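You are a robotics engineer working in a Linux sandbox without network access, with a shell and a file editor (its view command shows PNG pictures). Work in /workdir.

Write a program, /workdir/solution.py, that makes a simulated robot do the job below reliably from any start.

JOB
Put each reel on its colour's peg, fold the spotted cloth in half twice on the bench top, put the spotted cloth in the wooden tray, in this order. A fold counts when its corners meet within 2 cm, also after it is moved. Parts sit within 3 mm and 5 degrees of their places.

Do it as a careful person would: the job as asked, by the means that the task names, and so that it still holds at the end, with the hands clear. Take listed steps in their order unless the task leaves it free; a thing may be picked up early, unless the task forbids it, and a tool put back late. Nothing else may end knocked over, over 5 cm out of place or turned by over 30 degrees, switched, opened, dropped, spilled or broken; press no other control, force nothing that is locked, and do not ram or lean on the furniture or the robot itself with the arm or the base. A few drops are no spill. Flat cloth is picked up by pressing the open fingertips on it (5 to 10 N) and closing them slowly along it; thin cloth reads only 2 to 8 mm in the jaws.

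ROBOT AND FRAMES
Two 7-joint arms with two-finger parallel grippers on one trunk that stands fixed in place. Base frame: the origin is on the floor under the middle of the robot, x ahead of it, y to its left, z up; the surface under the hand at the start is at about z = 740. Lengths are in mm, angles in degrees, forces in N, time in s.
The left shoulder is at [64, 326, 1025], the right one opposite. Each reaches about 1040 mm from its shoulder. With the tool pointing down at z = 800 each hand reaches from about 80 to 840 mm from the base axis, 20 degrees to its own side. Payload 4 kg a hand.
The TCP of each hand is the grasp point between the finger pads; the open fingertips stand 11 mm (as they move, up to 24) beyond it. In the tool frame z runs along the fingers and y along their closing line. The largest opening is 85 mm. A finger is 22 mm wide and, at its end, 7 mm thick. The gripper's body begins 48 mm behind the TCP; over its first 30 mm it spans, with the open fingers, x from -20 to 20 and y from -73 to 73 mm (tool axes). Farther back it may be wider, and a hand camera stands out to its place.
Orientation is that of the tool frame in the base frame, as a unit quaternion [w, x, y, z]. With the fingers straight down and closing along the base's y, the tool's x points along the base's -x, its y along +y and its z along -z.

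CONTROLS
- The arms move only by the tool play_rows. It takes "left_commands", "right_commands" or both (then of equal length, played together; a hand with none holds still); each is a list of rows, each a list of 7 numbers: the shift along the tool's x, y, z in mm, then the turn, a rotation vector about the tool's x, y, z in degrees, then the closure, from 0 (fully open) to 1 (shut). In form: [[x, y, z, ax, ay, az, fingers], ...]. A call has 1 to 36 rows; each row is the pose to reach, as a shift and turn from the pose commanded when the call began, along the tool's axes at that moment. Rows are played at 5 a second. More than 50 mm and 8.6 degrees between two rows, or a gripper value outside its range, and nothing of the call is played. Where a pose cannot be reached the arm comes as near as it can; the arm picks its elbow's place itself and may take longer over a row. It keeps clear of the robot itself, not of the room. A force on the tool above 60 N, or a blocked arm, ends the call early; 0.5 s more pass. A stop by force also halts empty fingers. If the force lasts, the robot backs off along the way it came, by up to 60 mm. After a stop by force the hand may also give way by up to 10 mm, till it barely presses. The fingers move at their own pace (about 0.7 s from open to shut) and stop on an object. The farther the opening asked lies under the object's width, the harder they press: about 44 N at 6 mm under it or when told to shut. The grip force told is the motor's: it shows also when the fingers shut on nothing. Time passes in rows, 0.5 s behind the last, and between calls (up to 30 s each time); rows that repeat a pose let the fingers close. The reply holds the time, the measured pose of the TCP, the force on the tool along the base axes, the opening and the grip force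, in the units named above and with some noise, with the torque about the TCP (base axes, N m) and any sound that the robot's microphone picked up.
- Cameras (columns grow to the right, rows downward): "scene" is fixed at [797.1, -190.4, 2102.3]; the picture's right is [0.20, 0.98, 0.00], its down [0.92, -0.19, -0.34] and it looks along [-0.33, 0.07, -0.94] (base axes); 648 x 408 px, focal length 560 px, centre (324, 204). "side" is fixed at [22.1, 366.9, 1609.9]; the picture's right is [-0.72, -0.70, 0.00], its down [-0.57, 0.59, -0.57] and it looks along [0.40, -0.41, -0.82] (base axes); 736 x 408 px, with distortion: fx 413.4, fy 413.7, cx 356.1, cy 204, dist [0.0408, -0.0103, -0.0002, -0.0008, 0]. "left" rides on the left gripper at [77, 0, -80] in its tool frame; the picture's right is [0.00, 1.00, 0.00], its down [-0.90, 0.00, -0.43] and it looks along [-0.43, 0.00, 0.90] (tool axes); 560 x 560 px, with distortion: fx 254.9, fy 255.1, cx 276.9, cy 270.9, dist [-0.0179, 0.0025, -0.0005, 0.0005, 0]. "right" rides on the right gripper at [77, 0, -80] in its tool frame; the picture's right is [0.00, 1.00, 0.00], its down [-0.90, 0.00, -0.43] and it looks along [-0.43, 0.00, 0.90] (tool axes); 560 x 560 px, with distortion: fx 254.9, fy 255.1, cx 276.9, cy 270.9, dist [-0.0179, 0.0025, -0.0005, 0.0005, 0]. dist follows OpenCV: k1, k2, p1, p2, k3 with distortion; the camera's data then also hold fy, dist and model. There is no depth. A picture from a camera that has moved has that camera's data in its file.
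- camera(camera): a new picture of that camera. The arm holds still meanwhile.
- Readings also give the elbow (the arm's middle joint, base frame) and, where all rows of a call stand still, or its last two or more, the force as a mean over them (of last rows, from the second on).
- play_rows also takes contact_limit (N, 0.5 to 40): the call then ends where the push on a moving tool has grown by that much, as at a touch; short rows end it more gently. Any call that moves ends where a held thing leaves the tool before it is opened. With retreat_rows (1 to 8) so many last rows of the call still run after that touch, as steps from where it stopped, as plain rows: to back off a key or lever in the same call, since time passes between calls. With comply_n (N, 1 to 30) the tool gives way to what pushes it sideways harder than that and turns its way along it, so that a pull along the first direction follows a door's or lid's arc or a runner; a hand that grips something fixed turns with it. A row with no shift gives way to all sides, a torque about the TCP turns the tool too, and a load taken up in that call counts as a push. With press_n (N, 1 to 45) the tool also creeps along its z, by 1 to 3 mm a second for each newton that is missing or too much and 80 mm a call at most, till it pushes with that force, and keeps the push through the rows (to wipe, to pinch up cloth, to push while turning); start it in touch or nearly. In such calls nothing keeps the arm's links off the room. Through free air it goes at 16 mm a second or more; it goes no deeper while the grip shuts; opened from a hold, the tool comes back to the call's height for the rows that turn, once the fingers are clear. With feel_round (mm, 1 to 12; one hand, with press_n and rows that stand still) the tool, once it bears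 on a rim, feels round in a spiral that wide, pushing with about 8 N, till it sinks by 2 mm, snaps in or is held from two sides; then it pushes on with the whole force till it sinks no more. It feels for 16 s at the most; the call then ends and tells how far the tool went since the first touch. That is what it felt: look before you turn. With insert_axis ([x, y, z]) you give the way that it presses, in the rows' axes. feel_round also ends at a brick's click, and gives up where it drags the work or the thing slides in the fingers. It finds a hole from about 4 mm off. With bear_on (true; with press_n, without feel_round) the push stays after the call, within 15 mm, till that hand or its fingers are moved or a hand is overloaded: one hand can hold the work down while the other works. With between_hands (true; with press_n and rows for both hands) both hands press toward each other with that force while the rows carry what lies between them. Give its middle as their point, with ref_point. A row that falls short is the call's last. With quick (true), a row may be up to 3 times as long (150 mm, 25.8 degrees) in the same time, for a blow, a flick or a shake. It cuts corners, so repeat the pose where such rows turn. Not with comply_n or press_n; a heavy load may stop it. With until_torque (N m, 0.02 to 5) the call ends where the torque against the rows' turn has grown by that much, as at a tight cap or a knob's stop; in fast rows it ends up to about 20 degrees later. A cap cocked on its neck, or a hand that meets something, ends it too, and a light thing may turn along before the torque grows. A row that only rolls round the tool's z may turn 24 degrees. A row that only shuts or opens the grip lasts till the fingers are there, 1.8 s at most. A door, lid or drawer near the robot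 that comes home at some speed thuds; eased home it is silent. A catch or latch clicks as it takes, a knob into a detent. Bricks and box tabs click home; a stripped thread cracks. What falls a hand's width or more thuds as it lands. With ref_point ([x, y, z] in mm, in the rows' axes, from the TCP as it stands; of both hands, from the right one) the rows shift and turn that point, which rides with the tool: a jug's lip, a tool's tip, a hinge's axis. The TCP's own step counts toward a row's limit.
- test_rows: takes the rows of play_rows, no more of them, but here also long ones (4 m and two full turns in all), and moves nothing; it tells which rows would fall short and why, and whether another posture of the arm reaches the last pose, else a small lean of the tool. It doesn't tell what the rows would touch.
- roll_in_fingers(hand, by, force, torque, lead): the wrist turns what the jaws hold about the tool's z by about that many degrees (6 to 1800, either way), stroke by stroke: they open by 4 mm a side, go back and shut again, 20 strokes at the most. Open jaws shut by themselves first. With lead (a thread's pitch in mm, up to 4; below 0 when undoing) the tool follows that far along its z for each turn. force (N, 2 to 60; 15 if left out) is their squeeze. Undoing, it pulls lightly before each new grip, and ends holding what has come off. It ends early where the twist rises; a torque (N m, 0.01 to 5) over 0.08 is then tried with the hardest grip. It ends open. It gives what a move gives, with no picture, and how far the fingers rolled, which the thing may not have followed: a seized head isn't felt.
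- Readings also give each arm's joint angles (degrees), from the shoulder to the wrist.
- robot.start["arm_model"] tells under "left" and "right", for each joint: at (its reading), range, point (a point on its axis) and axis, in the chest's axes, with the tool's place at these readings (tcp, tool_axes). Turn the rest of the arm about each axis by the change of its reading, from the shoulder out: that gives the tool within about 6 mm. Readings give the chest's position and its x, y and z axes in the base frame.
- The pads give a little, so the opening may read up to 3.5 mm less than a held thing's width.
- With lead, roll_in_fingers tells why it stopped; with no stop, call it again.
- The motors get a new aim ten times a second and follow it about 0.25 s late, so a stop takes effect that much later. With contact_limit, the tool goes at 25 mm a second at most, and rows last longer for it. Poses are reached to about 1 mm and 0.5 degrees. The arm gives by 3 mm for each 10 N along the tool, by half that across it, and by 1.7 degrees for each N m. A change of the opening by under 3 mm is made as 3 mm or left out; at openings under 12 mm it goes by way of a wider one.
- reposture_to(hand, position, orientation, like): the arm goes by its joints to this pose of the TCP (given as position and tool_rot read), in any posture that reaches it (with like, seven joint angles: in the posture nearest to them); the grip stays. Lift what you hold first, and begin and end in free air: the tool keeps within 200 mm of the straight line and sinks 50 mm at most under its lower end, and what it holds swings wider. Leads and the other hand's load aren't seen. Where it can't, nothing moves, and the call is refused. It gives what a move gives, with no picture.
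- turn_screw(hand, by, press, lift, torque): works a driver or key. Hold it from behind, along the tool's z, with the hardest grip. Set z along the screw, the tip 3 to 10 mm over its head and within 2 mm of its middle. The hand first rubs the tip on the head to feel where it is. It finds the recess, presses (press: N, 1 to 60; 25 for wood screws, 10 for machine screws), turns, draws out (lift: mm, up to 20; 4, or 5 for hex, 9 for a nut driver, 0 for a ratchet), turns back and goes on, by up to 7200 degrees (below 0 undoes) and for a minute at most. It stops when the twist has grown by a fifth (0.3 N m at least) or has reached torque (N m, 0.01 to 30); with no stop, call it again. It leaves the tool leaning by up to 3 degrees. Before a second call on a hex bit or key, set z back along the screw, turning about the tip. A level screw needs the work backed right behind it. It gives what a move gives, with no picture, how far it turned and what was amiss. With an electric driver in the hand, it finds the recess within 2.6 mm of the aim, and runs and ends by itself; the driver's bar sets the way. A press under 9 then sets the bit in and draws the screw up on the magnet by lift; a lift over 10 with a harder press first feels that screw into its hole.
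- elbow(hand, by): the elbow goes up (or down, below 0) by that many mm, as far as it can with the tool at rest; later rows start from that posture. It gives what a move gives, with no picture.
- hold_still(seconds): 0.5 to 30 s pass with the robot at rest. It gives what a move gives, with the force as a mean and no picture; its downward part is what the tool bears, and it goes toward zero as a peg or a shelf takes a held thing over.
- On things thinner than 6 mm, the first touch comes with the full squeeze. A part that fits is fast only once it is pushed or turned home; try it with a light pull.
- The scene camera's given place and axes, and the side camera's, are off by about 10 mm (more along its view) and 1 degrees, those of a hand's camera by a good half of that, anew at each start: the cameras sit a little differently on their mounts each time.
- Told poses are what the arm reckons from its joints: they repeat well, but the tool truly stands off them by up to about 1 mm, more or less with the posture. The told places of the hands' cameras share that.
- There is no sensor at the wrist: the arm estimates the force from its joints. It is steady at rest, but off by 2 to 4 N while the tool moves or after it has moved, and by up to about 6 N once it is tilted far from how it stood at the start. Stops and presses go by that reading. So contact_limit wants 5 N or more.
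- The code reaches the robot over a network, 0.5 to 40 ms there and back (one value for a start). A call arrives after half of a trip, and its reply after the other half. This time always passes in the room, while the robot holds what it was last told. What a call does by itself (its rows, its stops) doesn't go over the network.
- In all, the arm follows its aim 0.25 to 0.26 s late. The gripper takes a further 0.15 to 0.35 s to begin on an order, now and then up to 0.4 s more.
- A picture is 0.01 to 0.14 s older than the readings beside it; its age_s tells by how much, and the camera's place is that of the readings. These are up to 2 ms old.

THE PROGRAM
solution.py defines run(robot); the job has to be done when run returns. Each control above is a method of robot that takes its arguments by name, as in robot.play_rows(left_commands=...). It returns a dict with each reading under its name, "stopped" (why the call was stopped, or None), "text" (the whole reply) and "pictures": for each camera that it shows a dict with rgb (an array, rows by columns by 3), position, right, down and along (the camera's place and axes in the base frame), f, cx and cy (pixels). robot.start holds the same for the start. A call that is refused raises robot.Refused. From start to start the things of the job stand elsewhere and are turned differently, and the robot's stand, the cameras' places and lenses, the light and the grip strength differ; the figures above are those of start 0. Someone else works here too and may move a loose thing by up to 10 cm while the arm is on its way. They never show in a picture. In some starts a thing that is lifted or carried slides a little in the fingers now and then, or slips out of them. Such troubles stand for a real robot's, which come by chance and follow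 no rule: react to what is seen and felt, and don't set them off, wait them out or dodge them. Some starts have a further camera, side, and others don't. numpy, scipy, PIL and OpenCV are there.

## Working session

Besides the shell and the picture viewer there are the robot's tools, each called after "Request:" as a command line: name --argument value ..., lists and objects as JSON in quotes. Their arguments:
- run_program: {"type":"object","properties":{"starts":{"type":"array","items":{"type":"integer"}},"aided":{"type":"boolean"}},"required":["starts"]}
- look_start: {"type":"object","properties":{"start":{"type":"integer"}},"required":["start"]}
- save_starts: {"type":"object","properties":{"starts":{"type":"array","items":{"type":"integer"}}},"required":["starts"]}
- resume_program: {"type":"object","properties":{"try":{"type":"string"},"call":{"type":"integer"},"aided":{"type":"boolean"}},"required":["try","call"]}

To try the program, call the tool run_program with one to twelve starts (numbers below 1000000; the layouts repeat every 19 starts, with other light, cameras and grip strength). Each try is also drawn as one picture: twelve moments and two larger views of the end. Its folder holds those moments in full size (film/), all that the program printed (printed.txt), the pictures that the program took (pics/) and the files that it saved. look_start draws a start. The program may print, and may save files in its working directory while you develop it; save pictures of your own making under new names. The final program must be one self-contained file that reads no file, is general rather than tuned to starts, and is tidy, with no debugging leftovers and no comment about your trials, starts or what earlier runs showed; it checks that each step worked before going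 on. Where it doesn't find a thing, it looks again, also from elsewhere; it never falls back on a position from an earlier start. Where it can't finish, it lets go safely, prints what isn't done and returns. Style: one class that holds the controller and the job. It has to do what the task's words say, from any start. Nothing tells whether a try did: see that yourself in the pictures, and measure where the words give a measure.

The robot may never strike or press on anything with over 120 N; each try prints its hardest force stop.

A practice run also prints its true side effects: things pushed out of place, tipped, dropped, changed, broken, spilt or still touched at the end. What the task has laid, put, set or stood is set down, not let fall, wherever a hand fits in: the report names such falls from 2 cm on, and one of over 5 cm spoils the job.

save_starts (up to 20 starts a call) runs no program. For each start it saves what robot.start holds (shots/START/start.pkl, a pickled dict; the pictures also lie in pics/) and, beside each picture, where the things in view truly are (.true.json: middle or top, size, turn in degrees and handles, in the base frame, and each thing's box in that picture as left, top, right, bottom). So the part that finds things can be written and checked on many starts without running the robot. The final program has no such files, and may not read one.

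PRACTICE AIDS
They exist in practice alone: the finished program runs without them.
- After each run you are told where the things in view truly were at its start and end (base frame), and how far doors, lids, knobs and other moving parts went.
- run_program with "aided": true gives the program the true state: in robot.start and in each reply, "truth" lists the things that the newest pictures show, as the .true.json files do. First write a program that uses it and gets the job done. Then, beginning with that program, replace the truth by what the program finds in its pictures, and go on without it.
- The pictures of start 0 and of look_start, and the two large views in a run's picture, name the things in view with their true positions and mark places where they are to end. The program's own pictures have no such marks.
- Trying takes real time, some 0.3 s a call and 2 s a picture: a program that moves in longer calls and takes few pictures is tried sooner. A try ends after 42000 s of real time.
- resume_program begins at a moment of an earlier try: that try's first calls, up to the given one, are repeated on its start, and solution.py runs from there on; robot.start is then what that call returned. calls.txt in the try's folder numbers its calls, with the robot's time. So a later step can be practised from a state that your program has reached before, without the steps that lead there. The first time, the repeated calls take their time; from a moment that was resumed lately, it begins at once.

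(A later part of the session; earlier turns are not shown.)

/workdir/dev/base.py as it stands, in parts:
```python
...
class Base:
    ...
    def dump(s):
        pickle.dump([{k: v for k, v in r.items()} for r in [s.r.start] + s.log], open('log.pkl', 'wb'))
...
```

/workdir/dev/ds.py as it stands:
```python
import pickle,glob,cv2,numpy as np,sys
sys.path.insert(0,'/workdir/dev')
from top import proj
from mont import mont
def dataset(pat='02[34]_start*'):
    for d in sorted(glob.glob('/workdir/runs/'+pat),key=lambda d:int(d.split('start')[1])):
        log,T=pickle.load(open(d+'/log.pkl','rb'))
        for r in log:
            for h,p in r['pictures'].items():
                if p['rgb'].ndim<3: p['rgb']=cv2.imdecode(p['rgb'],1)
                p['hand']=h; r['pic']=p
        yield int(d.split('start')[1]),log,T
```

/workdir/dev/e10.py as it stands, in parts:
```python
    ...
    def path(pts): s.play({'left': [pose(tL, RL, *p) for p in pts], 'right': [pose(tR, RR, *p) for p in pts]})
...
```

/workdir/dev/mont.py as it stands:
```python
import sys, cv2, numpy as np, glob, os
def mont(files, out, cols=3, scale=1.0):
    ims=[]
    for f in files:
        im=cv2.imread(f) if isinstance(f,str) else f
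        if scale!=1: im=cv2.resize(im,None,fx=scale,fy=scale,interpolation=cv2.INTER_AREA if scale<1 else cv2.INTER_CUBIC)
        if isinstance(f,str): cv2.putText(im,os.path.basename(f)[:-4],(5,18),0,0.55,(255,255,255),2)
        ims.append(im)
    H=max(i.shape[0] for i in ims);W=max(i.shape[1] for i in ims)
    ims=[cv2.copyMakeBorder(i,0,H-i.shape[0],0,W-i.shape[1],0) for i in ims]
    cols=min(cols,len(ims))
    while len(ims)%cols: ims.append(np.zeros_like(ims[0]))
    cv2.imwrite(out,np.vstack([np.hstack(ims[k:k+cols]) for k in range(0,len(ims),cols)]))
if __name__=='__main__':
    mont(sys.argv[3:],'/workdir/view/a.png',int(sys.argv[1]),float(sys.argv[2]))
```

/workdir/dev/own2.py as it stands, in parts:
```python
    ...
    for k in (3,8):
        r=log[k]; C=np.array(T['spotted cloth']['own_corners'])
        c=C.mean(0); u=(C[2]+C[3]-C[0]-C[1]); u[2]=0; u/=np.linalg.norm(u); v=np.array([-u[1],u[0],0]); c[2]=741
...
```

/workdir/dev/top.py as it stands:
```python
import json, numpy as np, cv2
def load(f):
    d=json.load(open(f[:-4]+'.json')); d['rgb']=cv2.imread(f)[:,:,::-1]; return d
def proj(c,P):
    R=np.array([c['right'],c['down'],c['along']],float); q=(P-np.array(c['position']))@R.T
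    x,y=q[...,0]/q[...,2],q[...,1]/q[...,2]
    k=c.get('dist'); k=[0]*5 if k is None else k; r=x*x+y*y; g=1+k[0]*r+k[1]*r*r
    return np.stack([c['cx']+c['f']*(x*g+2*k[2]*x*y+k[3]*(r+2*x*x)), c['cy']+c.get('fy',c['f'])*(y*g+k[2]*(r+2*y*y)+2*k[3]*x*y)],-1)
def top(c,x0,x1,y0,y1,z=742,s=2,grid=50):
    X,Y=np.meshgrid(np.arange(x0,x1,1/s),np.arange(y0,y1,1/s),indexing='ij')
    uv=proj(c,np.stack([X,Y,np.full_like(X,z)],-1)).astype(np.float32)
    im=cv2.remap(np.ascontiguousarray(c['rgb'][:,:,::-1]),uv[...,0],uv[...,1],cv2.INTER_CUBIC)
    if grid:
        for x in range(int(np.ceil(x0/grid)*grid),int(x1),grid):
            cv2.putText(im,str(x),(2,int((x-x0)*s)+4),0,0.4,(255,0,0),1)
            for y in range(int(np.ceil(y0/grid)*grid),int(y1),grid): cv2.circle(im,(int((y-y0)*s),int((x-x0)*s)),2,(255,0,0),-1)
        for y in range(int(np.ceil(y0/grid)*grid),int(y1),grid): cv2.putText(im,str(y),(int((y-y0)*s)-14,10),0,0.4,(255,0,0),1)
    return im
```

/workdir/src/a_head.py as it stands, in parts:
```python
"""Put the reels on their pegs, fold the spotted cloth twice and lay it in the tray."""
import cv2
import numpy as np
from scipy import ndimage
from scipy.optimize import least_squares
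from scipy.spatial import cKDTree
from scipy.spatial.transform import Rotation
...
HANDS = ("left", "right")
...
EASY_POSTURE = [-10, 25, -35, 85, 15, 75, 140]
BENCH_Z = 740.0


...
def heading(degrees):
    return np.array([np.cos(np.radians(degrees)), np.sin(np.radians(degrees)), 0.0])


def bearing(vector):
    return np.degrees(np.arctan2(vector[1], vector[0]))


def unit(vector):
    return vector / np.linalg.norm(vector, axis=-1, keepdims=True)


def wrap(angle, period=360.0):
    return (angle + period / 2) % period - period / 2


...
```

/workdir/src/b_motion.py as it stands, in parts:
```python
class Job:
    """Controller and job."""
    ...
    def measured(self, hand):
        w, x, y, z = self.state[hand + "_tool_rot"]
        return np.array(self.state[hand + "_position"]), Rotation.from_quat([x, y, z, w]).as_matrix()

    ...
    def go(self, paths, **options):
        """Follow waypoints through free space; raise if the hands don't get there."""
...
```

View /workdir/view/a.png

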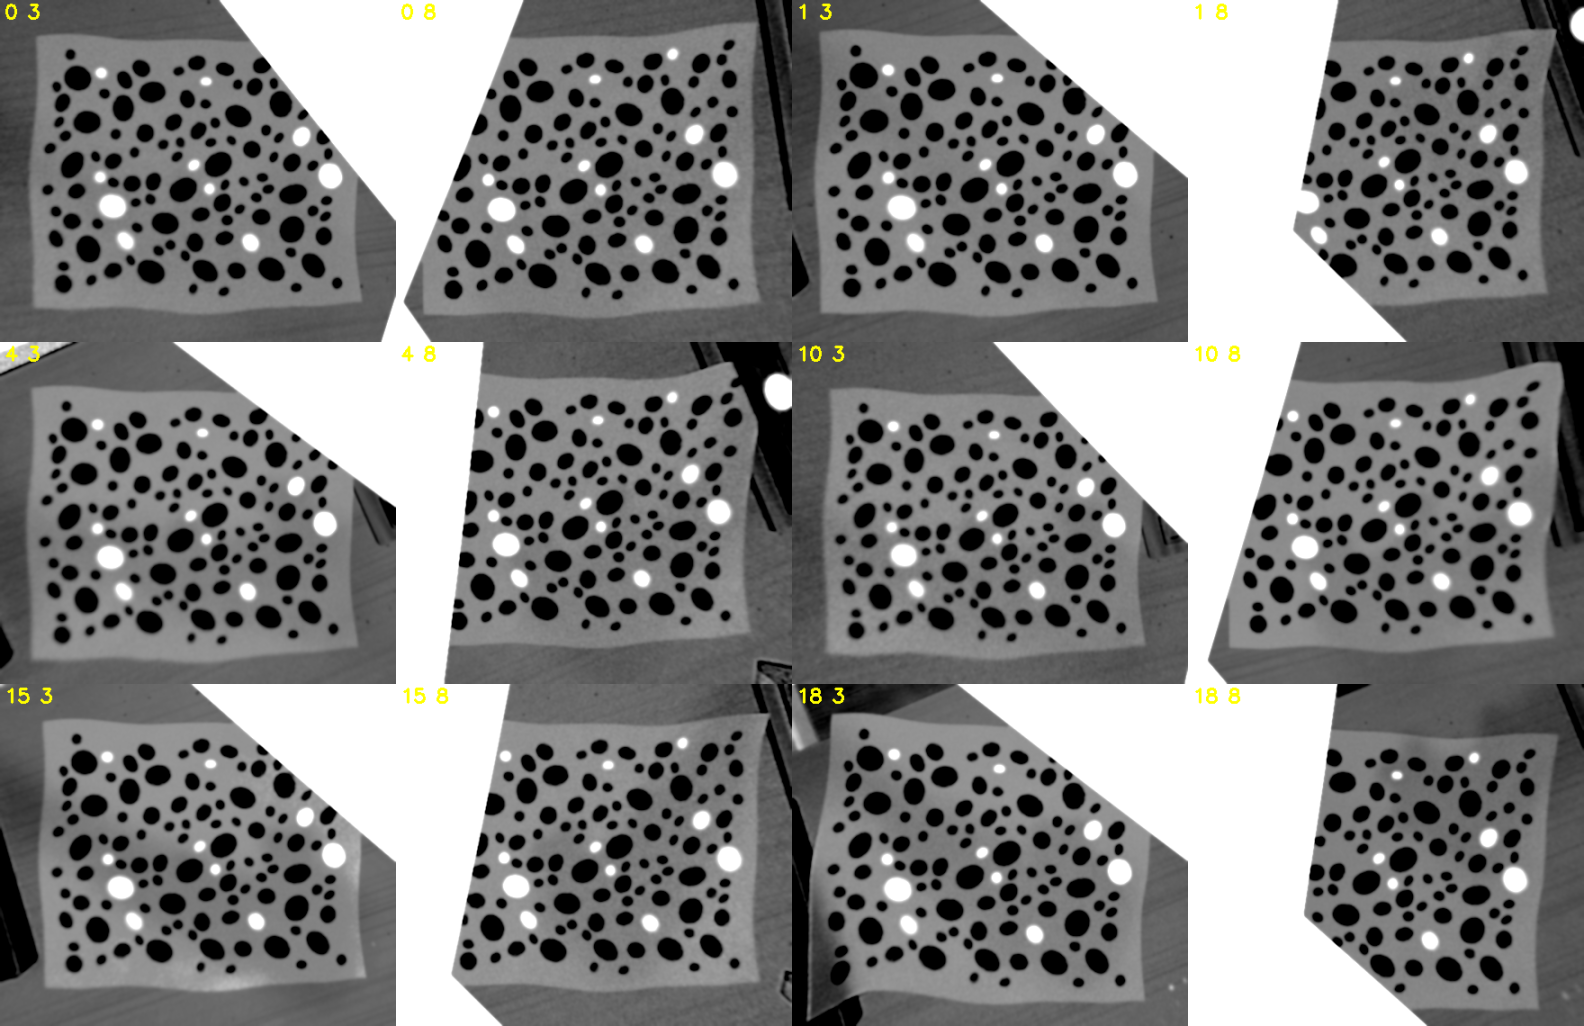

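```bash
cd /workdir && cat > src/a_tools.py <<'E'


def flat(vector):
    return np.array([vector[0], vector[1], 0.0])


def at_height(point, z):
    return np.array([point[0], point[1], z])


def across(vector):
    """The level direction a quarter turn to the left of a vector."""
    return heading(bearing(vector) + 90)


def mirrored(points, origin, direction):
    normal = across(direction)
    return points - 2 * np.outer((points - origin) @ normal, normal)


def meeting_point(origins, directions):
    """The point nearest to some lines, and its distance from each."""
    normals = np.eye(3) - directions[:, :, None] * directions[:, None, :]
    point = np.linalg.lstsq(normals.sum(0), np.einsum("nij,nj->i", normals, origins), rcond=None)[0]
    return point, np.linalg.norm(np.einsum("nij,nj->ni", normals, point - origins), axis=1)


def fitted_line(points):
    middle = points.mean(0)
    return middle, np.linalg.svd(points - middle, full_matrices=False)[2][0]


def blurred(image, sigma):
    return cv2.GaussianBlur(image.astype(np.float32), (0, 0), sigma)


def blueness(rgb):
    """Blue over red: the light's strength drops out, and pale cloth stands out from pale wood."""
    light = np.log(blurred(rgb, 1.2).clip(0) + 3)
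    return light[..., 2] - light[..., 0]


def local_level(values, mask, sigma):
    """The mean of the masked values around each pixel."""
    small = [cv2.resize(a.astype(np.float32), None, fx=0.125, fy=0.125, interpolation=cv2.INTER_AREA)
             for a in (values * mask, mask)]
    total, weight = (blurred(a, sigma / 8) + 1e-3 * a.mean() for a in small)
    return cv2.resize(total / np.maximum(weight, 1e-9), values.shape[::-1])


def match_spots(known, seen, least=8):
    """Lay known spots (x, y, signed radius) on seen ones.

    Gives the turn and the shift as complex numbers and the paired indices, or None.
    """
    if min(len(known), len(seen)) < least:
        return None
    a, b = (s[:, 0] + 1j * s[:, 1] for s in (known, seen))
    alike = np.abs(known[:, 2, None] - seen[:, 2]) < 0.8 + 0.12 * np.abs(seen[:, 2])
    i, j = np.nonzero(alike)
    if len(i) < least:
        return None
    best = (0, 1, 0)
    for turn in np.exp(1j * np.radians(np.arange(-180, 180, 3))):
        shifts = b[j] - turn * (a[i] - a.mean())
        cells = np.round(np.c_[shifts.real - shifts.real.min(), shifts.imag - shifts.imag.min()] / 4).astype(int)
        votes = np.zeros(cells.max(0) + 1, np.float32)
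        np.add.at(votes, tuple(cells.T), 1)
        votes = blurred(votes, 0.9)
        x, y = np.unravel_index(votes.argmax(), votes.shape)
        if votes[x, y] > best[0]:
            best = votes[x, y], turn, shifts.real.min() + 4 * x + 1j * (shifts.imag.min() + 4 * y) - turn * a.mean()
    _, turn, shift = best
    for limit in (8, 7, 5, 4):
        gaps = np.where(alike, np.abs((turn * a + shift)[:, None] - b), np.inf)
        i = np.flatnonzero(gaps.min(1) < limit)
        j = gaps.argmin(1)[i]
        if len(i) < least:
            return None
        turn = np.vdot(a[i] - a[i].mean(), b[j] - b[j].mean()) / np.sum(np.abs(a[i] - a[i].mean()) ** 2)
        shift = b[j].mean() - turn * a[i].mean()
    turn /= abs(turn)
    return turn, b[j].mean() - turn * a[i].mean(), i, j


def carried(points, turn, shift):
    """Points of the bench's plane, turned and shifted."""
    places = turn * (points[..., 0] + 1j * points[..., 1]) + shift
    return np.stack([places.real, places.imag, points[..., 2]], axis=-1)
E
cat > src/c_sight.py <<'E'

    # ------------------------------------------------------------------ cameras

    def snap(self, hand):
        view = dict(self.robot.camera(camera=hand)["pictures"][hand], hand=hand)
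        view["tcp"], view["tool"] = self.measured(hand)
        return view

    def look_from(self, hand, target):
        self.go({hand: target}, settle=2)
        return self.snap(hand)

    def lens(self, view):
        """The camera's place and axes, with the error of its mount taken out."""
        shift, turn = np.split(self.mount[view["hand"]], 2)
        axes = np.array([view["right"], view["down"], view["along"]])
        return view["position"] + shift @ axes, Rotation.from_rotvec(turn, degrees=True).as_matrix() @ axes

    def project(self, view, points):
        place, axes = self.lens(view)
        seen = (points - place) @ axes.T
        x, y = (np.clip(seen[..., i] / np.maximum(seen[..., 2], 1e-3), -2, 2) for i in range(2))
        k1, k2, p1, p2, _ = view["dist"]
        r2 = x * x + y * y
        bend = 1 + k1 * r2 + k2 * r2 * r2
        return np.stack([view["cx"] + view["f"] * (x * bend + 2 * p1 * x * y + p2 * (r2 + 2 * x * x)),
                         view["cy"] + view["fy"] * (y * bend + 2 * p2 * x * y + p1 * (r2 + 2 * y * y))], axis=-1)

    def rays(self, view, pixels):
        matrix = np.array([[view["f"], 0, view["cx"]], [0, view["fy"], view["cy"]], [0, 0, 1]])
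        ideal = cv2.undistortPoints(np.array(pixels, float).reshape(-1, 1, 2), matrix, np.array(view["dist"]))[:, 0]
        return unit(np.c_[ideal, np.ones(len(ideal))] @ self.lens(view)[1])

    def on_level(self, view, pixels, z):
        place, rays = self.lens(view)[0], self.rays(view, pixels)
        return place + rays * ((z - place[2]) / rays[:, 2:])

    def colours_at(self, view, points):
        """The colours seen at a grid of points, and which of them are in view and clear of the fingers."""
        u, v = np.moveaxis(self.project(view, points).astype(np.float32), -1, 0)
        rgb = cv2.remap(view["rgb"].astype(np.float32), u, v, cv2.INTER_LINEAR, borderMode=cv2.BORDER_REPLICATE)
        return rgb, (u > 1) & (u < view["rgb"].shape[1] - 2) & (v > 1) & (v < FINGER_ROW)

    def plan(self, view, middle, half, z):
        """The view as seen from straight above, a pixel a millimetre: its points, colours and valid pixels."""
        x, y = np.mgrid[-half:half, -half:half]
        points = np.stack([x + middle[0], y + middle[1], np.full(x.shape, z)], axis=-1)
        return points, *self.colours_at(view, points)

    def calibrate(self, views):
        """Find how the hand cameras sit on their mounts, from the cloth's spots seen from several sides."""
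        known = max((v["spots"] for v in views), key=len)
        tracks = []
        for view in views:
            match = match_spots(known, view["spots"], least=25)
            if match is None:
                return False
            tracks.append((view, match[2], self.project(view, np.c_[view["spots"][match[3], :2], [CLOTH_Z] * len(match[3])])))
        spot = np.concatenate([track[1] for track in tracks])

        def scatter(mounts):
            self.mount = dict(zip(HANDS, np.split(mounts, 2)))
            places = np.concatenate([self.on_level(view, pixels, CLOTH_Z)[:, :2] for view, _, pixels in tracks])
            means = np.stack([np.bincount(spot, c)[spot] for c in places.T], axis=1) / np.bincount(spot)[spot, None]
            return np.r_[(places - means).ravel(), mounts * np.tile([0.05] * 3 + [0.5] * 3, 2)]

        mounts = least_squares(scatter, np.zeros(12)).x
        mounts = least_squares(scatter, mounts, loss="cauchy", f_scale=0.3).x
        self.dbg = np.median(np.abs(scatter(mounts)))
        return np.median(np.abs(scatter(mounts))) < 0.6

    # ------------------------------------------------------------------ seeing the cloth

    def find_spots(self, view, middle, half, z=CLOTH_Z):
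        """The cloth's spots as x, y and radius; the radius of a brown one is negative."""
        points, rgb, valid = self.plan(view, middle, half, z)
        if valid.sum() < 1000:
            return np.zeros((0, 3))
        tint = blueness(rgb)
        tint -= np.percentile(tint[valid], 60)
        spots = []
        for sign, limit in ((-1, 0.3), (1, 0.4)):
            labels, _ = ndimage.label((sign * tint > limit) | ~valid)
            for index, box in enumerate(ndimage.find_objects(labels), 1):
                blob = labels[box] == index
                if 30 < blob.sum() < 1100 and valid[box][blob].all():
                    places = points[box][blob][:, :2]
                    short, long = np.sqrt(np.linalg.eigvalsh(np.cov(places.T)))
                    if long < 2.2 * short and 4 * np.pi * short * long < 1.08 * blob.sum():
                        spots.append([*places.mean(0), sign * np.sqrt(blob.sum() / np.pi)])
        if len(spots) < 4:
            return np.zeros((0, 3))
        spots = np.array(spots)
        tree = cKDTree(spots[:, :2])
        _, groups = connected_components(tree.sparse_distance_matrix(tree, 48.0))
        return spots[groups == np.bincount(groups).argmax()]

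    def outline(self, view, spots, z=CLOTH_Z):
        """The points of the cloth's outline around some of its spots, as far as it is in view."""
        points, rgb, valid = self.plan(view, spots[:, :2].mean(0), 320, z)
        tint = blueness(rgb)
        hull = cv2.convexHull((spots[:, 1::-1] - points[0, 0, 1::-1]).round().astype(np.int32))
        core = cv2.fillConvexPoly(np.zeros(tint.shape, np.uint8), hull, 1) > 0
        away = ndimage.distance_transform_edt(~core)
        tint -= np.percentile(tint[core & valid], 65)
        plain = ndimage.binary_erosion(valid & (tint > -0.24) & (tint < 0.16), iterations=4)
        cloth = local_level(tint, plain & (away < 6), 25)
        wood = local_level(tint, plain & (away > 40) & (away < 70), 35)
        mask = (tint > (cloth + np.minimum(wood, cloth - 0.05)) / 2) & (tint < 0.3) & (away < 45) | core
        mask = ndimage.binary_opening(ndimage.binary_fill_holes(mask & valid), iterations=2)
        contours, _ = cv2.findContours(mask.astype(np.uint8), cv2.RETR_EXTERNAL, cv2.CHAIN_APPROX_NONE)
        columns, rows = max(contours, key=cv2.contourArea)[:, 0].T
        clear = ndimage.binary_erosion(valid, iterations=4)[rows, columns]
        return points[rows[clear], columns[clear]]

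    def corner_of(self, outline, near, directions):
        """Where the two edges meet that leave a corner in about these directions; None if they aren't seen."""
        inward = unit(directions.sum(0))
        outline = outline[np.linalg.norm(outline - near, axis=1) < 70]
        if len(outline) < 40:
            return None
        tip = outline[np.argmin(outline @ inward)]
        distance = np.linalg.norm(outline - tip, axis=1)
        side = np.argmax((outline - tip) @ directions.T, axis=1)
        edges = [outline[(distance > 4) & (distance < 28) & (side == k)] for k in range(2)]
        if min(map(len, edges)) < 15:
            return None
        origins, lines = map(np.array, zip(*map(fitted_line, edges)))
        if np.abs(np.sum(lines * directions, axis=1)).min() < 0.85:
            return None
        return meeting_point(origins, lines)[0] - 0.7 * inward

    def learn_cloth(self, views):
        """Note the flat cloth's spots, outline and corners (near left, near right, far right, far left)."""
        for view in views:
            view["spots"] = self.find_spots(view, view["spots"][:, :2].mean(0), 300)
        spots = max((v["spots"] for v in views), key=len)
        outlines = [self.outline(view, view["spots"]) for view in views]
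        rim = np.concatenate(outlines)
        middle, size, angle = cv2.minAreaRect(spots[:, :2].astype(np.float32))
        ahead = heading(wrap(angle, 90))
        left = across(ahead)
        corners = []
        for a, b in ((-1, 1), (-1, -1), (1, -1), (1, 1)):
            outward = a * ahead + b * left
            near = at_height(spots[np.argmax(spots[:, :2] @ outward[:2])], CLOTH_Z) + 12 * outward
            found = [(self.lens(view)[0], self.corner_of(outline, near, np.array([-a * ahead, -b * left])))
                     for view, outline in zip(views, outlines)]
            found = np.array([pair for pair in found if pair[1] is not None])
            corner = np.full(3, np.nan)
            while len(found) >= 3:
                corner, misses = meeting_point(found[:, 0], unit(found[:, 1] - found[:, 0]))
                if misses.max() < 2.5:
                    break
                found, corner = np.delete(found, misses.argmax(), axis=0), np.full(3, np.nan)
            self.dbg = len(found)
            corners.append(corner)
        return spots, np.array(corners), rim
E
python3 - <<'E'
import re
p='/workdir/src/a_head.py'; s=open(p).read()
s=s.replace("from scipy.spatial import cKDTree","from scipy.sparse.csgraph import connected_components\nfrom scipy.spatial import cKDTree").replace("BENCH_Z = 740.0\n","FINGER_ROW = 318\nBENCH_Z = 740.0\nCLOTH_Z = BENCH_Z + 1.5\n")
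open(p,'w').write(s)
E
cat > dev/off.py <<'E'
import sys,glob,time; sys.path.insert(0,'/workdir/dev')
from ds import *
exec(''.join(open(f).read() for f in sorted(glob.glob('/workdir/src/*.py'))))
np.set_printoptions(precision=1, suppress=True, linewidth=170)
def job():
    s=Job.__new__(Job); s.mount={h:np.zeros(6) for h in HANDS}; return s
def view_of(r):
    v=dict(r['pic']); h=v['hand']; w,x,y,z=r['state'][h+'_tool_rot']
    v['tcp']=np.array(r['state'][h+'_position']); v['tool']=Rotation.from_quat([x,y,z,w]).as_matrix(); return v
E
cat > dev/t1.py <<'E'
exec(open('/workdir/dev/off.py').read())
ims=[]; M={}
for st,log,T in dataset():
    s=job(); t0=time.time()
    views=[view_of(log[k]) for k in (2,3,4,5,7,8,9,10)]
    for v in views: v['spots']=s.find_spots(v,s.lens(v)[0],400)
    t1=time.time(); ok=s.calibrate(views); t2=time.time(); res=s.dbg
    spots,C,rim=s.learn_cloth(views); M[st]=s.mount
    C0=np.array([t for t in log[2]['truth'] if t['name']=='spotted cloth'][0]['own_corners'])
    print(st,ok,[len(v['spots']) for v in views],'res %.2f'%res,s.mount['left'],s.mount['right'],'t %.1f %.1f %.1f'%(t1-t0,t2-t1,time.time()-t2)); print('    ',(C-C0).round(1).tolist(),C0[:,2])
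    pts,rgb,valid=s.plan(views[0],C0.mean(0),250,CLOTH_Z); im=rgb[:,:,::-1].clip(0,255).astype(np.uint8).copy()
    q=(rim[:,:2]-pts[0,0,:2]).round().astype(int).clip(0,499); im[q[:,0],q[:,1]]=(255,0,0); cv2.putText(im,str(st),(5,20),0,.7,(0,255,255),2); ims.append(im)
mont(ims[:12],'/workdir/view/a.png',4,.8); pickle.dump(M,open('/workdir/exp/mounts.pkl','wb'))
E
python3 dev/t1.py
```

```text
0 True [75, 91, 86, 112, 101, 95, 96, 109] res 0.30 [ 1.3  3.6 14.  -0.6  0.5 -0.8] [ 3.4 -1.   2.9  0.1  0.3  0.3] t 0.5 0.7 0.6
     [[-0.0, -1.1, 0.4], [-3.6, -1.2, -2.6], [-2.7, 1.0, -0.9], [-1.9, -1.6, -1.6]] [741. 741. 741. 742.]Traceback (most recent call last):
  File "/workdir/dev/t1.py", line 7, in <module>
    t1=time.time(); ok=s.calibrate(views); t2=time.time(); res=s.dbg
                                                               ^^^^^
AttributeError: 'Job' object has no attribute 'dbg'
```

View /workdir/view/a.png

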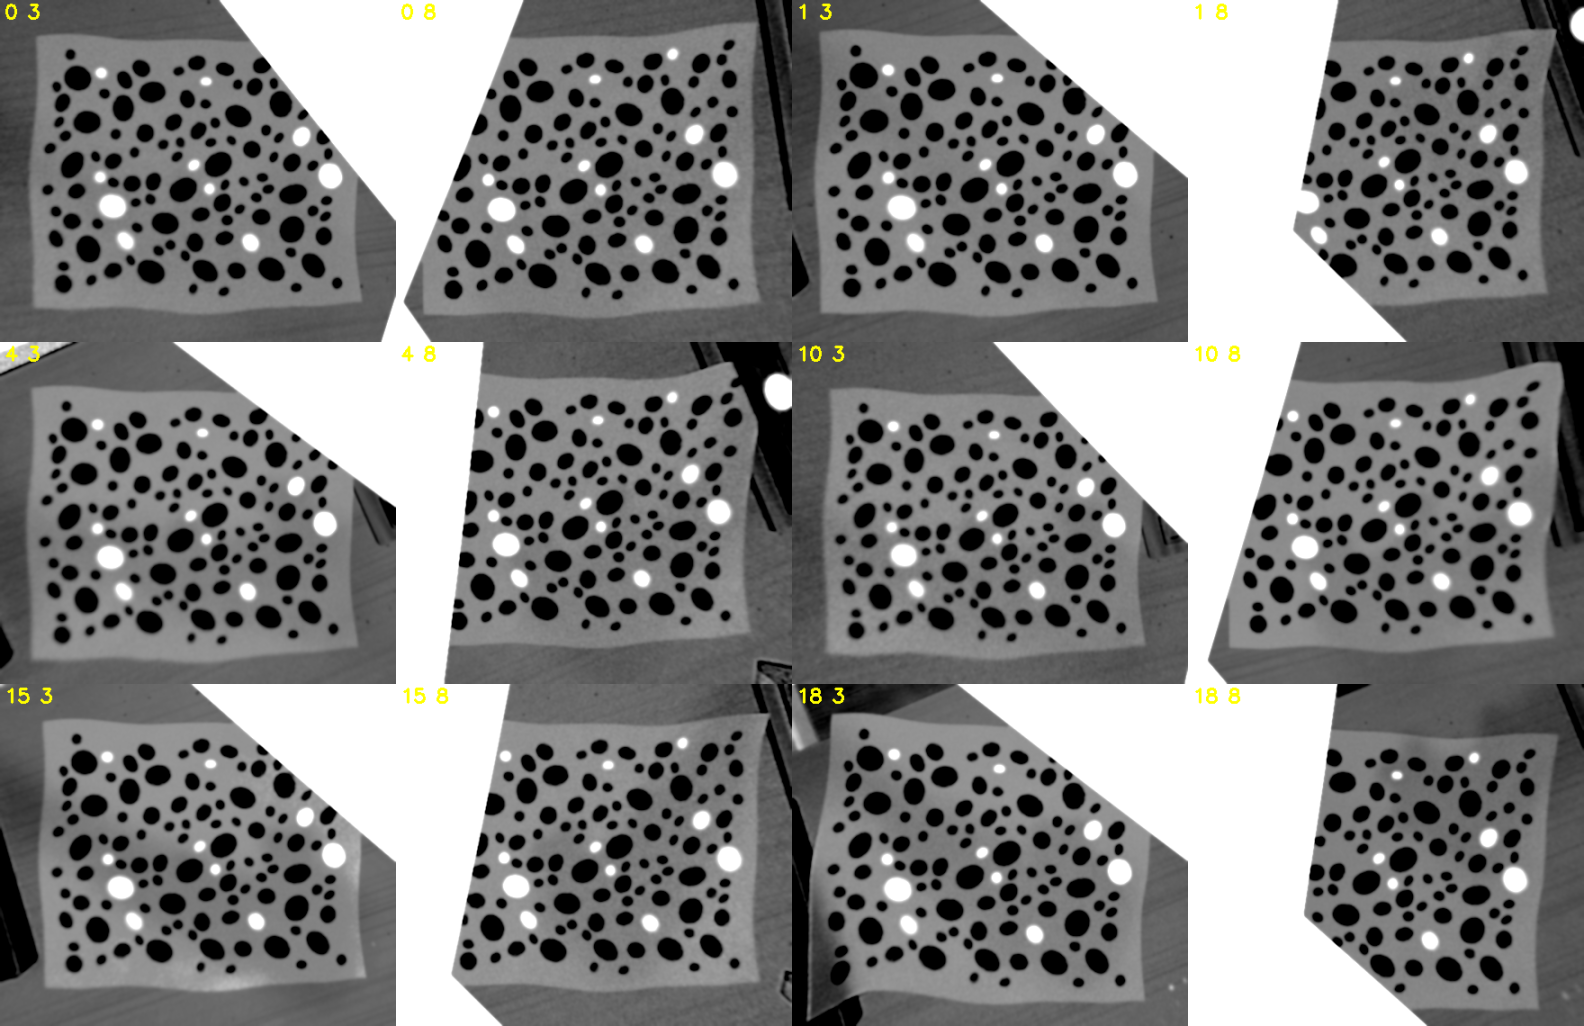

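```bash
cd /workdir && cat > /tmp/t.py <<'E'
exec(open('/workdir/dev/off.py').read())
for st,log,T in dataset():
    s=job()
    views=[view_of(log[k]) for k in (2,3,4,5,7,8,9,10)]
    for v in views: v['spots']=s.find_spots(v,s.lens(v)[0],400)
    known=max((v["spots"] for v in views), key=len)
    ms=[match_spots(known,v['spots']) for v in views]
    print(st,[(len(v['spots']),m and len(m[2])) for v,m in zip(views,ms)], [v.get('age_s') for v in views])
E
python3 /tmp/t.py
```

```text
0 [(71, 64), (91, 86), (88, 85), (113, 113), (98, 96), (92, 89), (97, 93), (110, 109)] [0.089, 0.073, 0.067, 0.072, 0.075, 0.092, 0.097, 0.065]
1 [(90, 72), (94, 86), (96, 90), (108, 108), (46, None), (62, 44), (82, 48), (108, 105)] [0.041, 0.024, 0.04, 0.023, 0.034, 0.05, 0.043, 0.026]
2 [(86, 78), (99, 94), (94, 90), (111, 111), (59, 40), (90, 88), (77, 65), (110, 107)] [0.015, 0.037, 0.025, 0.037, 0.019, 0.041, 0.039, 0.018]
4 [(58, 24), (74, 65), (63, 48), (103, 100), (97, 90), (93, 85), (101, 94), (106, 106)] [0.037, 0.036, 0.034, 0.04, 0.029, 0.027, 0.036, 0.028]
7 [(69, 44), (90, 78), (87, 72), (107, 105), (82, 77), (83, 77), (96, 82), (108, 108)] [0.017, 0.031, 0.035, 0.04, 0.034, 0.024, 0.038, 0.019]
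8 [(96, 89), (95, 88), (89, 85), (106, 103), (69, 66), (71, 69), (76, 71), (107, 107)] [0.038, 0.026, 0.037, 0.022, 0.027, 0.038, 0.036, 0.034]
10 [(59, 46), (74, 66), (58, 58), (105, 105), (65, 60), (77, 76), (66, 63), (110, 110)] [0.095, 0.121, 0.1, 0.095, 0.122, 0.115, 0.11, 0.101]
14 [(82, 72), (99, 89), (94, 84), (107, 106), (55, 49), (74, 72), (82, 71), (108, 108)] [0.051, 0.048, 0.044, 0.027, 0.033, 0.03, 0.026, 0.023]
15 [(64, 58), (92, 85), (91, 85), (105, 103), (76, 72), (95, 91), (89, 82), (107, 107)] [0.113, 0.134, 0.11, 0.131, 0.127, 0.104, 0.124, 0.121]
16 [(77, 70), (97, 88), (90, 86), (108, 108), (80, 74), (89, 87), (87, 81), (107, 106)] [0.102, 0.113, 0.112, 0.111, 0.098, 0.088, 0.097, 0.09]
18 [(93, 84), (102, 92), (99, 89), (106, 106), (61, 58), (71, 65), (97, 89), (102, 98)] [0.034, 0.02, 0.017, 0.036, 0.038, 0.024, 0.034, 0.02]
22 [(64, 59), (88, 84), (80, 79), (114, 114), (94, 92), (91, 89), (99, 97), (112, 111)] [0.024, 0.035, 0.028, 0.035, 0.026, 0.019, 0.032, 0.034]
28 [(63, 48), (94, 90), (83, 76), (110, 110), (81, 78), (97, 92), (95, 90), (113, 113)] [0.044, 0.027, 0.026, 0.044, 0.056, 0.039, 0.038, 0.046]
```

```bash
cd /workdir && python3 - <<'E'
p='/workdir/src/a_tools.py'; s=open(p).read()
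a=s.index('def match_spots'); b=s.index('def carried')
s=s[:a]+'''def match_spots(known, seen, least=8):
    """Lay known spots (x, y, signed radius) on seen ones.

    Gives the turn and the shift as complex numbers and the paired indices, or None.
    """
    if min(len(known), len(seen)) < least:
        return None
    a, b = (s[:, 0] + 1j * s[:, 1] for s in (known, seen))
    alike = np.abs(known[:, 2, None] - seen[:, 2]) < 0.8 + 0.15 * np.abs(seen[:, 2])
    guesses = []
    for m, n in combinations(np.argsort(-np.abs(seen[:, 2]))[:9], 2):
        first, second = np.meshgrid(a[alike[:, m]], a[alike[:, n]])
        fits = np.abs(np.abs(second - first) / abs(b[n] - b[m]) - 1) < 0.15
        turns = (b[n] - b[m]) / (second - first)[fits]
        guesses.extend(zip(turns, b[m] - turns * first[fits]))
    if not guesses:
        return None
    turns, shifts = np.array(guesses).T
    places = (b - shifts[:, None]) / turns[:, None]
    gaps, nearest = cKDTree(known[:, :2]).query(np.stack([places.real, places.imag], axis=-1))
    turn, shift = guesses[np.argmax(np.sum(alike[nearest, np.arange(len(b))] * np.exp(-(gaps / 4) ** 2), axis=1))]
    for limit in (6, 5, 4, 4):
        gaps = np.where(alike, np.abs((turn * a + shift)[:, None] - b), np.inf)
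        i = np.flatnonzero(gaps.min(1) < limit)
        j = gaps.argmin(1)[i]
        if len(i) < least:
            return None
        turn = np.vdot(a[i] - a[i].mean(), b[j] - b[j].mean()) / np.sum(np.abs(a[i] - a[i].mean()) ** 2)
        shift = b[j].mean() - turn * a[i].mean()
    turn /= abs(turn)
    return turn, b[j].mean() - turn * a[i].mean(), i, j


'''+s[b:]
open(p,'w').write(s)
p='/workdir/src/a_head.py'; s=open(p).read()
s=s.replace('import cv2\n','from itertools import combinations\n\nimport cv2\n'); open(p,'w').write(s)
E
python3 dev/t1.py
```

```text
0 True [76, 91, 85, 112, 101, 94, 94, 109] res 0.30 [ 1.4  3.6 14.  -0.6  0.5 -0.8] [ 3.5 -1.   2.8  0.1  0.3  0.3] t 0.4 0.6 0.7
     [[0.1, -0.9, 0.4], [-3.6, -1.2, -2.4], [-2.5, 0.7, -1.4], [-3.3, -2.1, -0.2]] [741. 741. 741. 742.]Traceback (most recent call last):
  File "/workdir/dev/t1.py", line 7, in <module>
    t1=time.time(); ok=s.calibrate(views); t2=time.time(); res=s.dbg
                                                               ^^^^^
AttributeError: 'Job' object has no attribute 'dbg'
```

```bash
cd /workdir && cat > /tmp/t.py <<'E'
exec(open('/workdir/dev/off.py').read())
for st,log,T in dataset('023_start1'):
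    s=job()
    views=[view_of(log[k]) for k in (2,3,4,5,7,8,9,10)]
    for v in views: v['spots']=s.find_spots(v,s.lens(v)[0],400)
    known=max((v["spots"] for v in views), key=len)
    ms=[match_spots(known,v['spots']) for v in views]
    print(st,[(len(v['spots']),m and len(m[2])) for v,m in zip(views,ms)])
    ims=[]
    for v in views[3:6]:
        im=v['rgb'][:,:,::-1].copy()
        for p in s.project(v,np.c_[v['spots'][:,:2],[CLOTH_Z]*len(v['spots'])]): cv2.circle(im,tuple(p.round().astype(int).tolist()),2,(255,0,0),-1)
        ims.append(im[:380])
    mont(ims,'/workdir/view/a.png',3,1)
E
python3 /tmp/t.py
```

```text
1 [(90, 79), (94, 86), (96, 91), (108, 108), (46, 22), (62, 52), (82, 64), (108, 105)]
```

View /workdir/view/a.png

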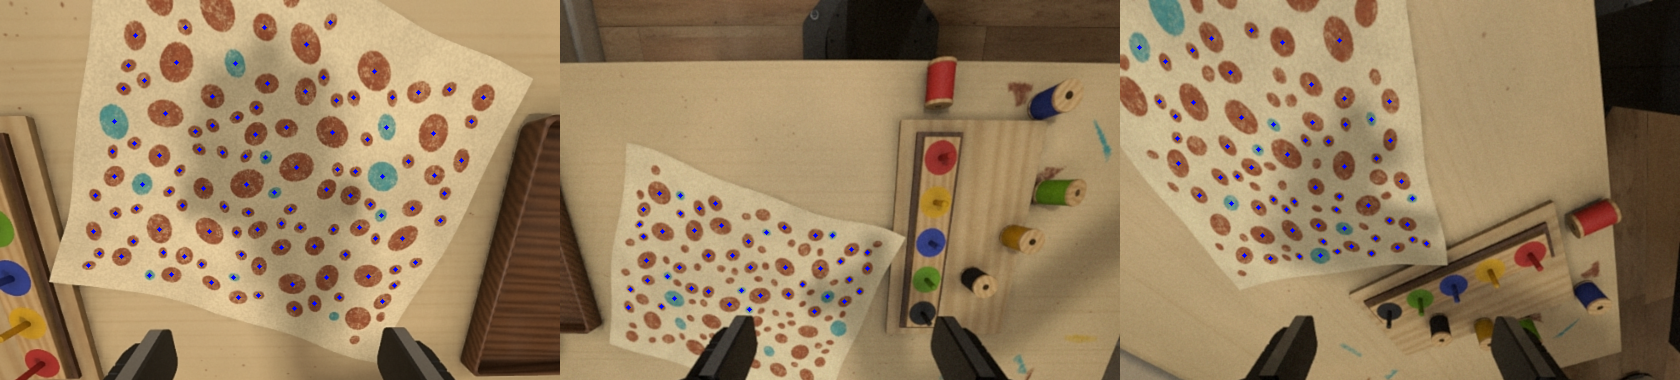

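```bash
cd /workdir && python3 - <<'E'
p='/workdir/src/c_sight.py'; s=open(p).read()
s=s.replace('''        tint -= np.percentile(tint[valid], 60)
        spots = []
        for sign, limit in ((-1, 0.3), (1, 0.4)):
            labels, _ = ndimage.label((sign * tint > limit) | ~valid)
''','''        light = rgb.sum(2)
        ground = valid & (light > np.percentile(light[valid], 50))
        tint -= np.percentile(tint[ground], 75)
        spots = []
        for sign, limit in ((-1, 0.3), (1, 0.35)):
            labels, _ = ndimage.label((sign * tint > limit) | ~valid)
''').replace("< 1.08 * blob.sum()","< 1.15 * blob.sum()")
s=s.replace('''            match = match_spots(known, view["spots"], least=25)
            if match is None:
                return False
            tracks.append((view, match[2], self.project(view, np.c_[view["spots"][match[3], :2], [CLOTH_Z] * len(match[3])])))
''','''            match = match_spots(known, view["spots"], least=25)
            if match:
                places = np.c_[view["spots"][match[3], :2], np.full(len(match[3]), CLOTH_Z)]
                tracks.append((view, match[2], self.project(view, places)))
        if min(sum(view["hand"] == hand for view, _, _ in tracks) for hand in HANDS) < 3:
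            return False
''')
open(p,'w').write(s)
E
python3 /tmp/t.py; python3 dev/t1.py
```

```text
1 [(114, 114), (104, 101), (109, 106), (108, 107), (74, 74), (84, 81), (111, 109), (108, 108)]
0 True [112, 106, 110, 112, 115, 104, 109, 111] res 0.27 [ 1.1  3.6 13.9 -0.6  0.4 -0.9] [ 3.5 -0.1  3.3 -0.   0.3  0.3] t 0.5 0.5 0.7
     [[-0.2, -1.0, 2.2], [-1.7, 2.0, 1.1], [-3.5, 1.0, 0.1], [-2.5, -2.2, 0.1]] [741. 741. 741. 742.]
1 True [114, 104, 109, 108, 75, 84, 112, 108] res 0.12 [-2.3  3.5 -7.3 -0.4  0.2  0.3] [-1.7  0.1 10.  -0.1 -0.7 -0.3] t 0.5 0.3 0.6
     [[-0.8, 0.2, -1.2], [-0.9, -2.7, 0.8], [1.0, -1.1, 1.3], [1.1, 0.6, -0.9]] [757. 741. 741. 742.]
2 True [116, 107, 109, 111, 91, 95, 108, 107] res 0.24 [ 3.4  2.  -7.3 -1.   0.3 -0.2] [-6.9  1.2  0.6 -0.2 -0.1 -0.7] t 0.5 0.5 0.7
     [[0.1, 3.7, 0.3], [-2.6, 0.3, 1.0], [-0.7, -5.1, 1.2], [4.5, 0.3, -1.9]] [756. 741. 741. 742.]
4 True [99, 105, 99, 107, 114, 100, 113, 108] res 0.25 [-3.7  3.4 -1.3  0.5  0.6  0.7] [-2.  -0.2 -5.9 -0.8 -0.5 -0.2] t 0.5 0.4 0.7
     [[-16.8, -24.7, 3.7], [nan, nan, nan], [3.6, -0.8, 1.4], [0.9, 2.8, 0.9]] [750. 741. 741. 742.]
7 True [110, 103, 108, 107, 100, 91, 109, 107] res 0.15 [ 2.9 -0.6  8.1  0.4  0.5  0.5] [-0.  -1.2 -0.1  0.4  0.4 -0.4] t 0.5 0.3 0.6
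     [[0.7, -1.2, 0.6], [-1.1, 0.1, 0.2], [-2.6, -0.7, -0.5], [0.1, -2.4, 0.4]] [741. 742. 746. 742.]
8 True [116, 107, 107, 106, 107, 101, 111, 109] res 0.16 [ 4.1  4.7 -7.2  0.1  0.3  0.7] [ 1.9 -6.   4.  -0.   0.6  0.8] t 0.5 0.4 0.7
     [[-2.0, 2.5, -1.7], [0.6, -0.6, 1.7], [nan, nan, nan], [-0.3, 1.5, 0.6]] [748. 742. 772. 742.]
10 True [101, 108, 101, 112, 115, 104, 106, 112] res 0.19 [-3.6  1.6 -3.8 -0.4  0.6 -0.5] [ -0.7   0.4 -11.7  -0.4  -0.1  -0.2] t 0.5 0.4 0.7
     [[-1.6, 4.4, -0.7], [-1.3, -1.2, 1.0], [0.8, -1.7, 0.5], [0.7, 0.5, 0.8]] [754. 741. 741. 742.]
14 True [116, 107, 109, 111, 92, 93, 110, 110] res 0.17 [ 1.7  1.9 -5.6 -0.9  1.2 -0.5] [-5.  -1.7 -3.5  0.2  0.1 -0.8] t 0.5 0.4 0.7
     [[0.6, 1.4, 1.3], [-2.6, 0.0, 0.5], [-2.4, -2.8, -0.7], [2.3, 0.0, -0.5]] [741. 741. 752. 742.]
15 True [112, 104, 113, 109, 90, 103, 111, 110] res 0.14 [-6.3 -2.4 -8.2 -0.1 -0.4  0.8] [-1.1  7.8  2.   0.   0.  -0.3] t 0.5 0.4 0.7
     [[-0.9, 1.4, -2.3], [-0.3, 0.9, 2.2], [0.1, 0.7, 0.1], [-0.8, 0.7, 1.4]] [751. 741. 741. 742.]
16 True [114, 108, 108, 109, 112, 105, 111, 110] res 0.18 [  2.3   0.4 -13.9   0.2   0.   -0. ] [ 9.3 -6.9 -1.9  0.9 -0.1 -0.5] t 0.5 0.4 0.7
     [[-10.4, -29.4, 10.0], [-1.3, 2.2, 0.5], [-2.9, -0.1, 0.8], [-0.4, -1.9, 0.1]] [750. 741. 741. 742.]
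18 True [117, 106, 111, 107, 75, 79, 110, 105] res 0.18 [ 1.2 -4.6 -4.8 -0.5 -0.3 -0.3] [-3.5  4.5  7.2 -0.1  0.5 -0.5] t 0.5 0.4 0.6
     [[-0.7, 2.4, -0.2], [nan, nan, nan], [16.9, -2.4, -49.5], [0.3, -0.4, 0.2]] [741. 740. 795. 742.]
22 True [114, 107, 109, 115, 106, 96, 111, 112] res 0.21 [ 4.5  4.2  2.2  0.1 -0.6  0.7] [ 6.2  0.8 -5.  -0.4 -0.1  0.9] t 0.5 0.4 0.7
     [[-3.4, 1.1, -0.5], [1.3, -3.0, 4.3], [3.1, -2.4, 3.4], [0.6, 2.5, 1.8]] [741. 741. 741. 742.]
28 True [106, 104, 108, 111, 101, 106, 109, 113] res 0.20 [-1.3  0.8 -3.8 -1.1 -0.2 -0.2] [-0.2 -0.1  5.4 -0.5 -0.5 -0. ] t 0.5 0.4 0.6
     [[-1.0, 0.2, 2.3], [0.7, -0.4, 2.2], [-3.1, 1.7, 8.9], [1.0, 0.9, 1.3]] [741. 741. 753. 742.]
```

View /workdir/view/a.png

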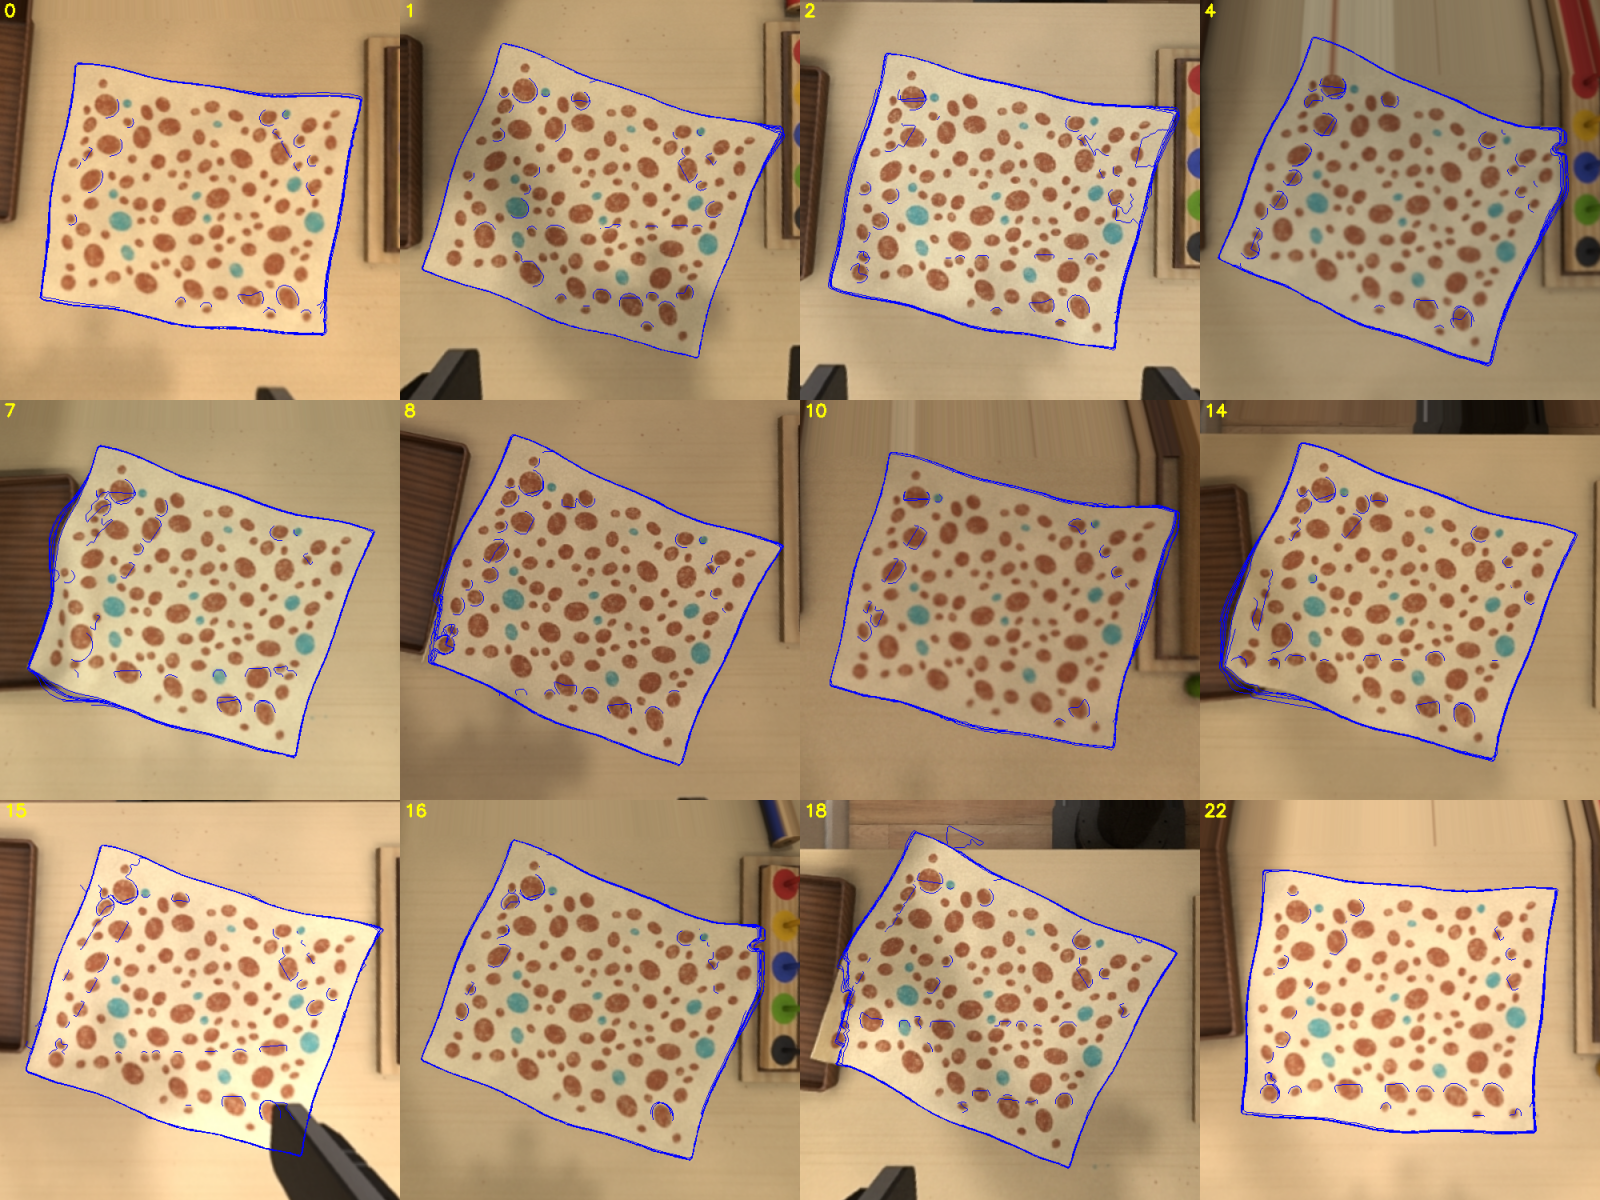

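```bash
cd /workdir && cat > /tmp/t.py <<'E'
exec(open('/workdir/dev/off.py').read())
ims=[]
for st,log,T in dataset():
    if st in (4,10,15):
        for k in (12,13,14,17):
            im=log[k]['pic']['rgb'][:400,60:500,::-1].copy(); cv2.putText(im,f'{st} {log[k]["tag"][:8]}',(5,20),0,.7,(0,255,255),2); ims.append(im)
mont(ims,'/workdir/view/a.png',4,1)
E
python3 /tmp/t.py
```

```text
(no output)
```

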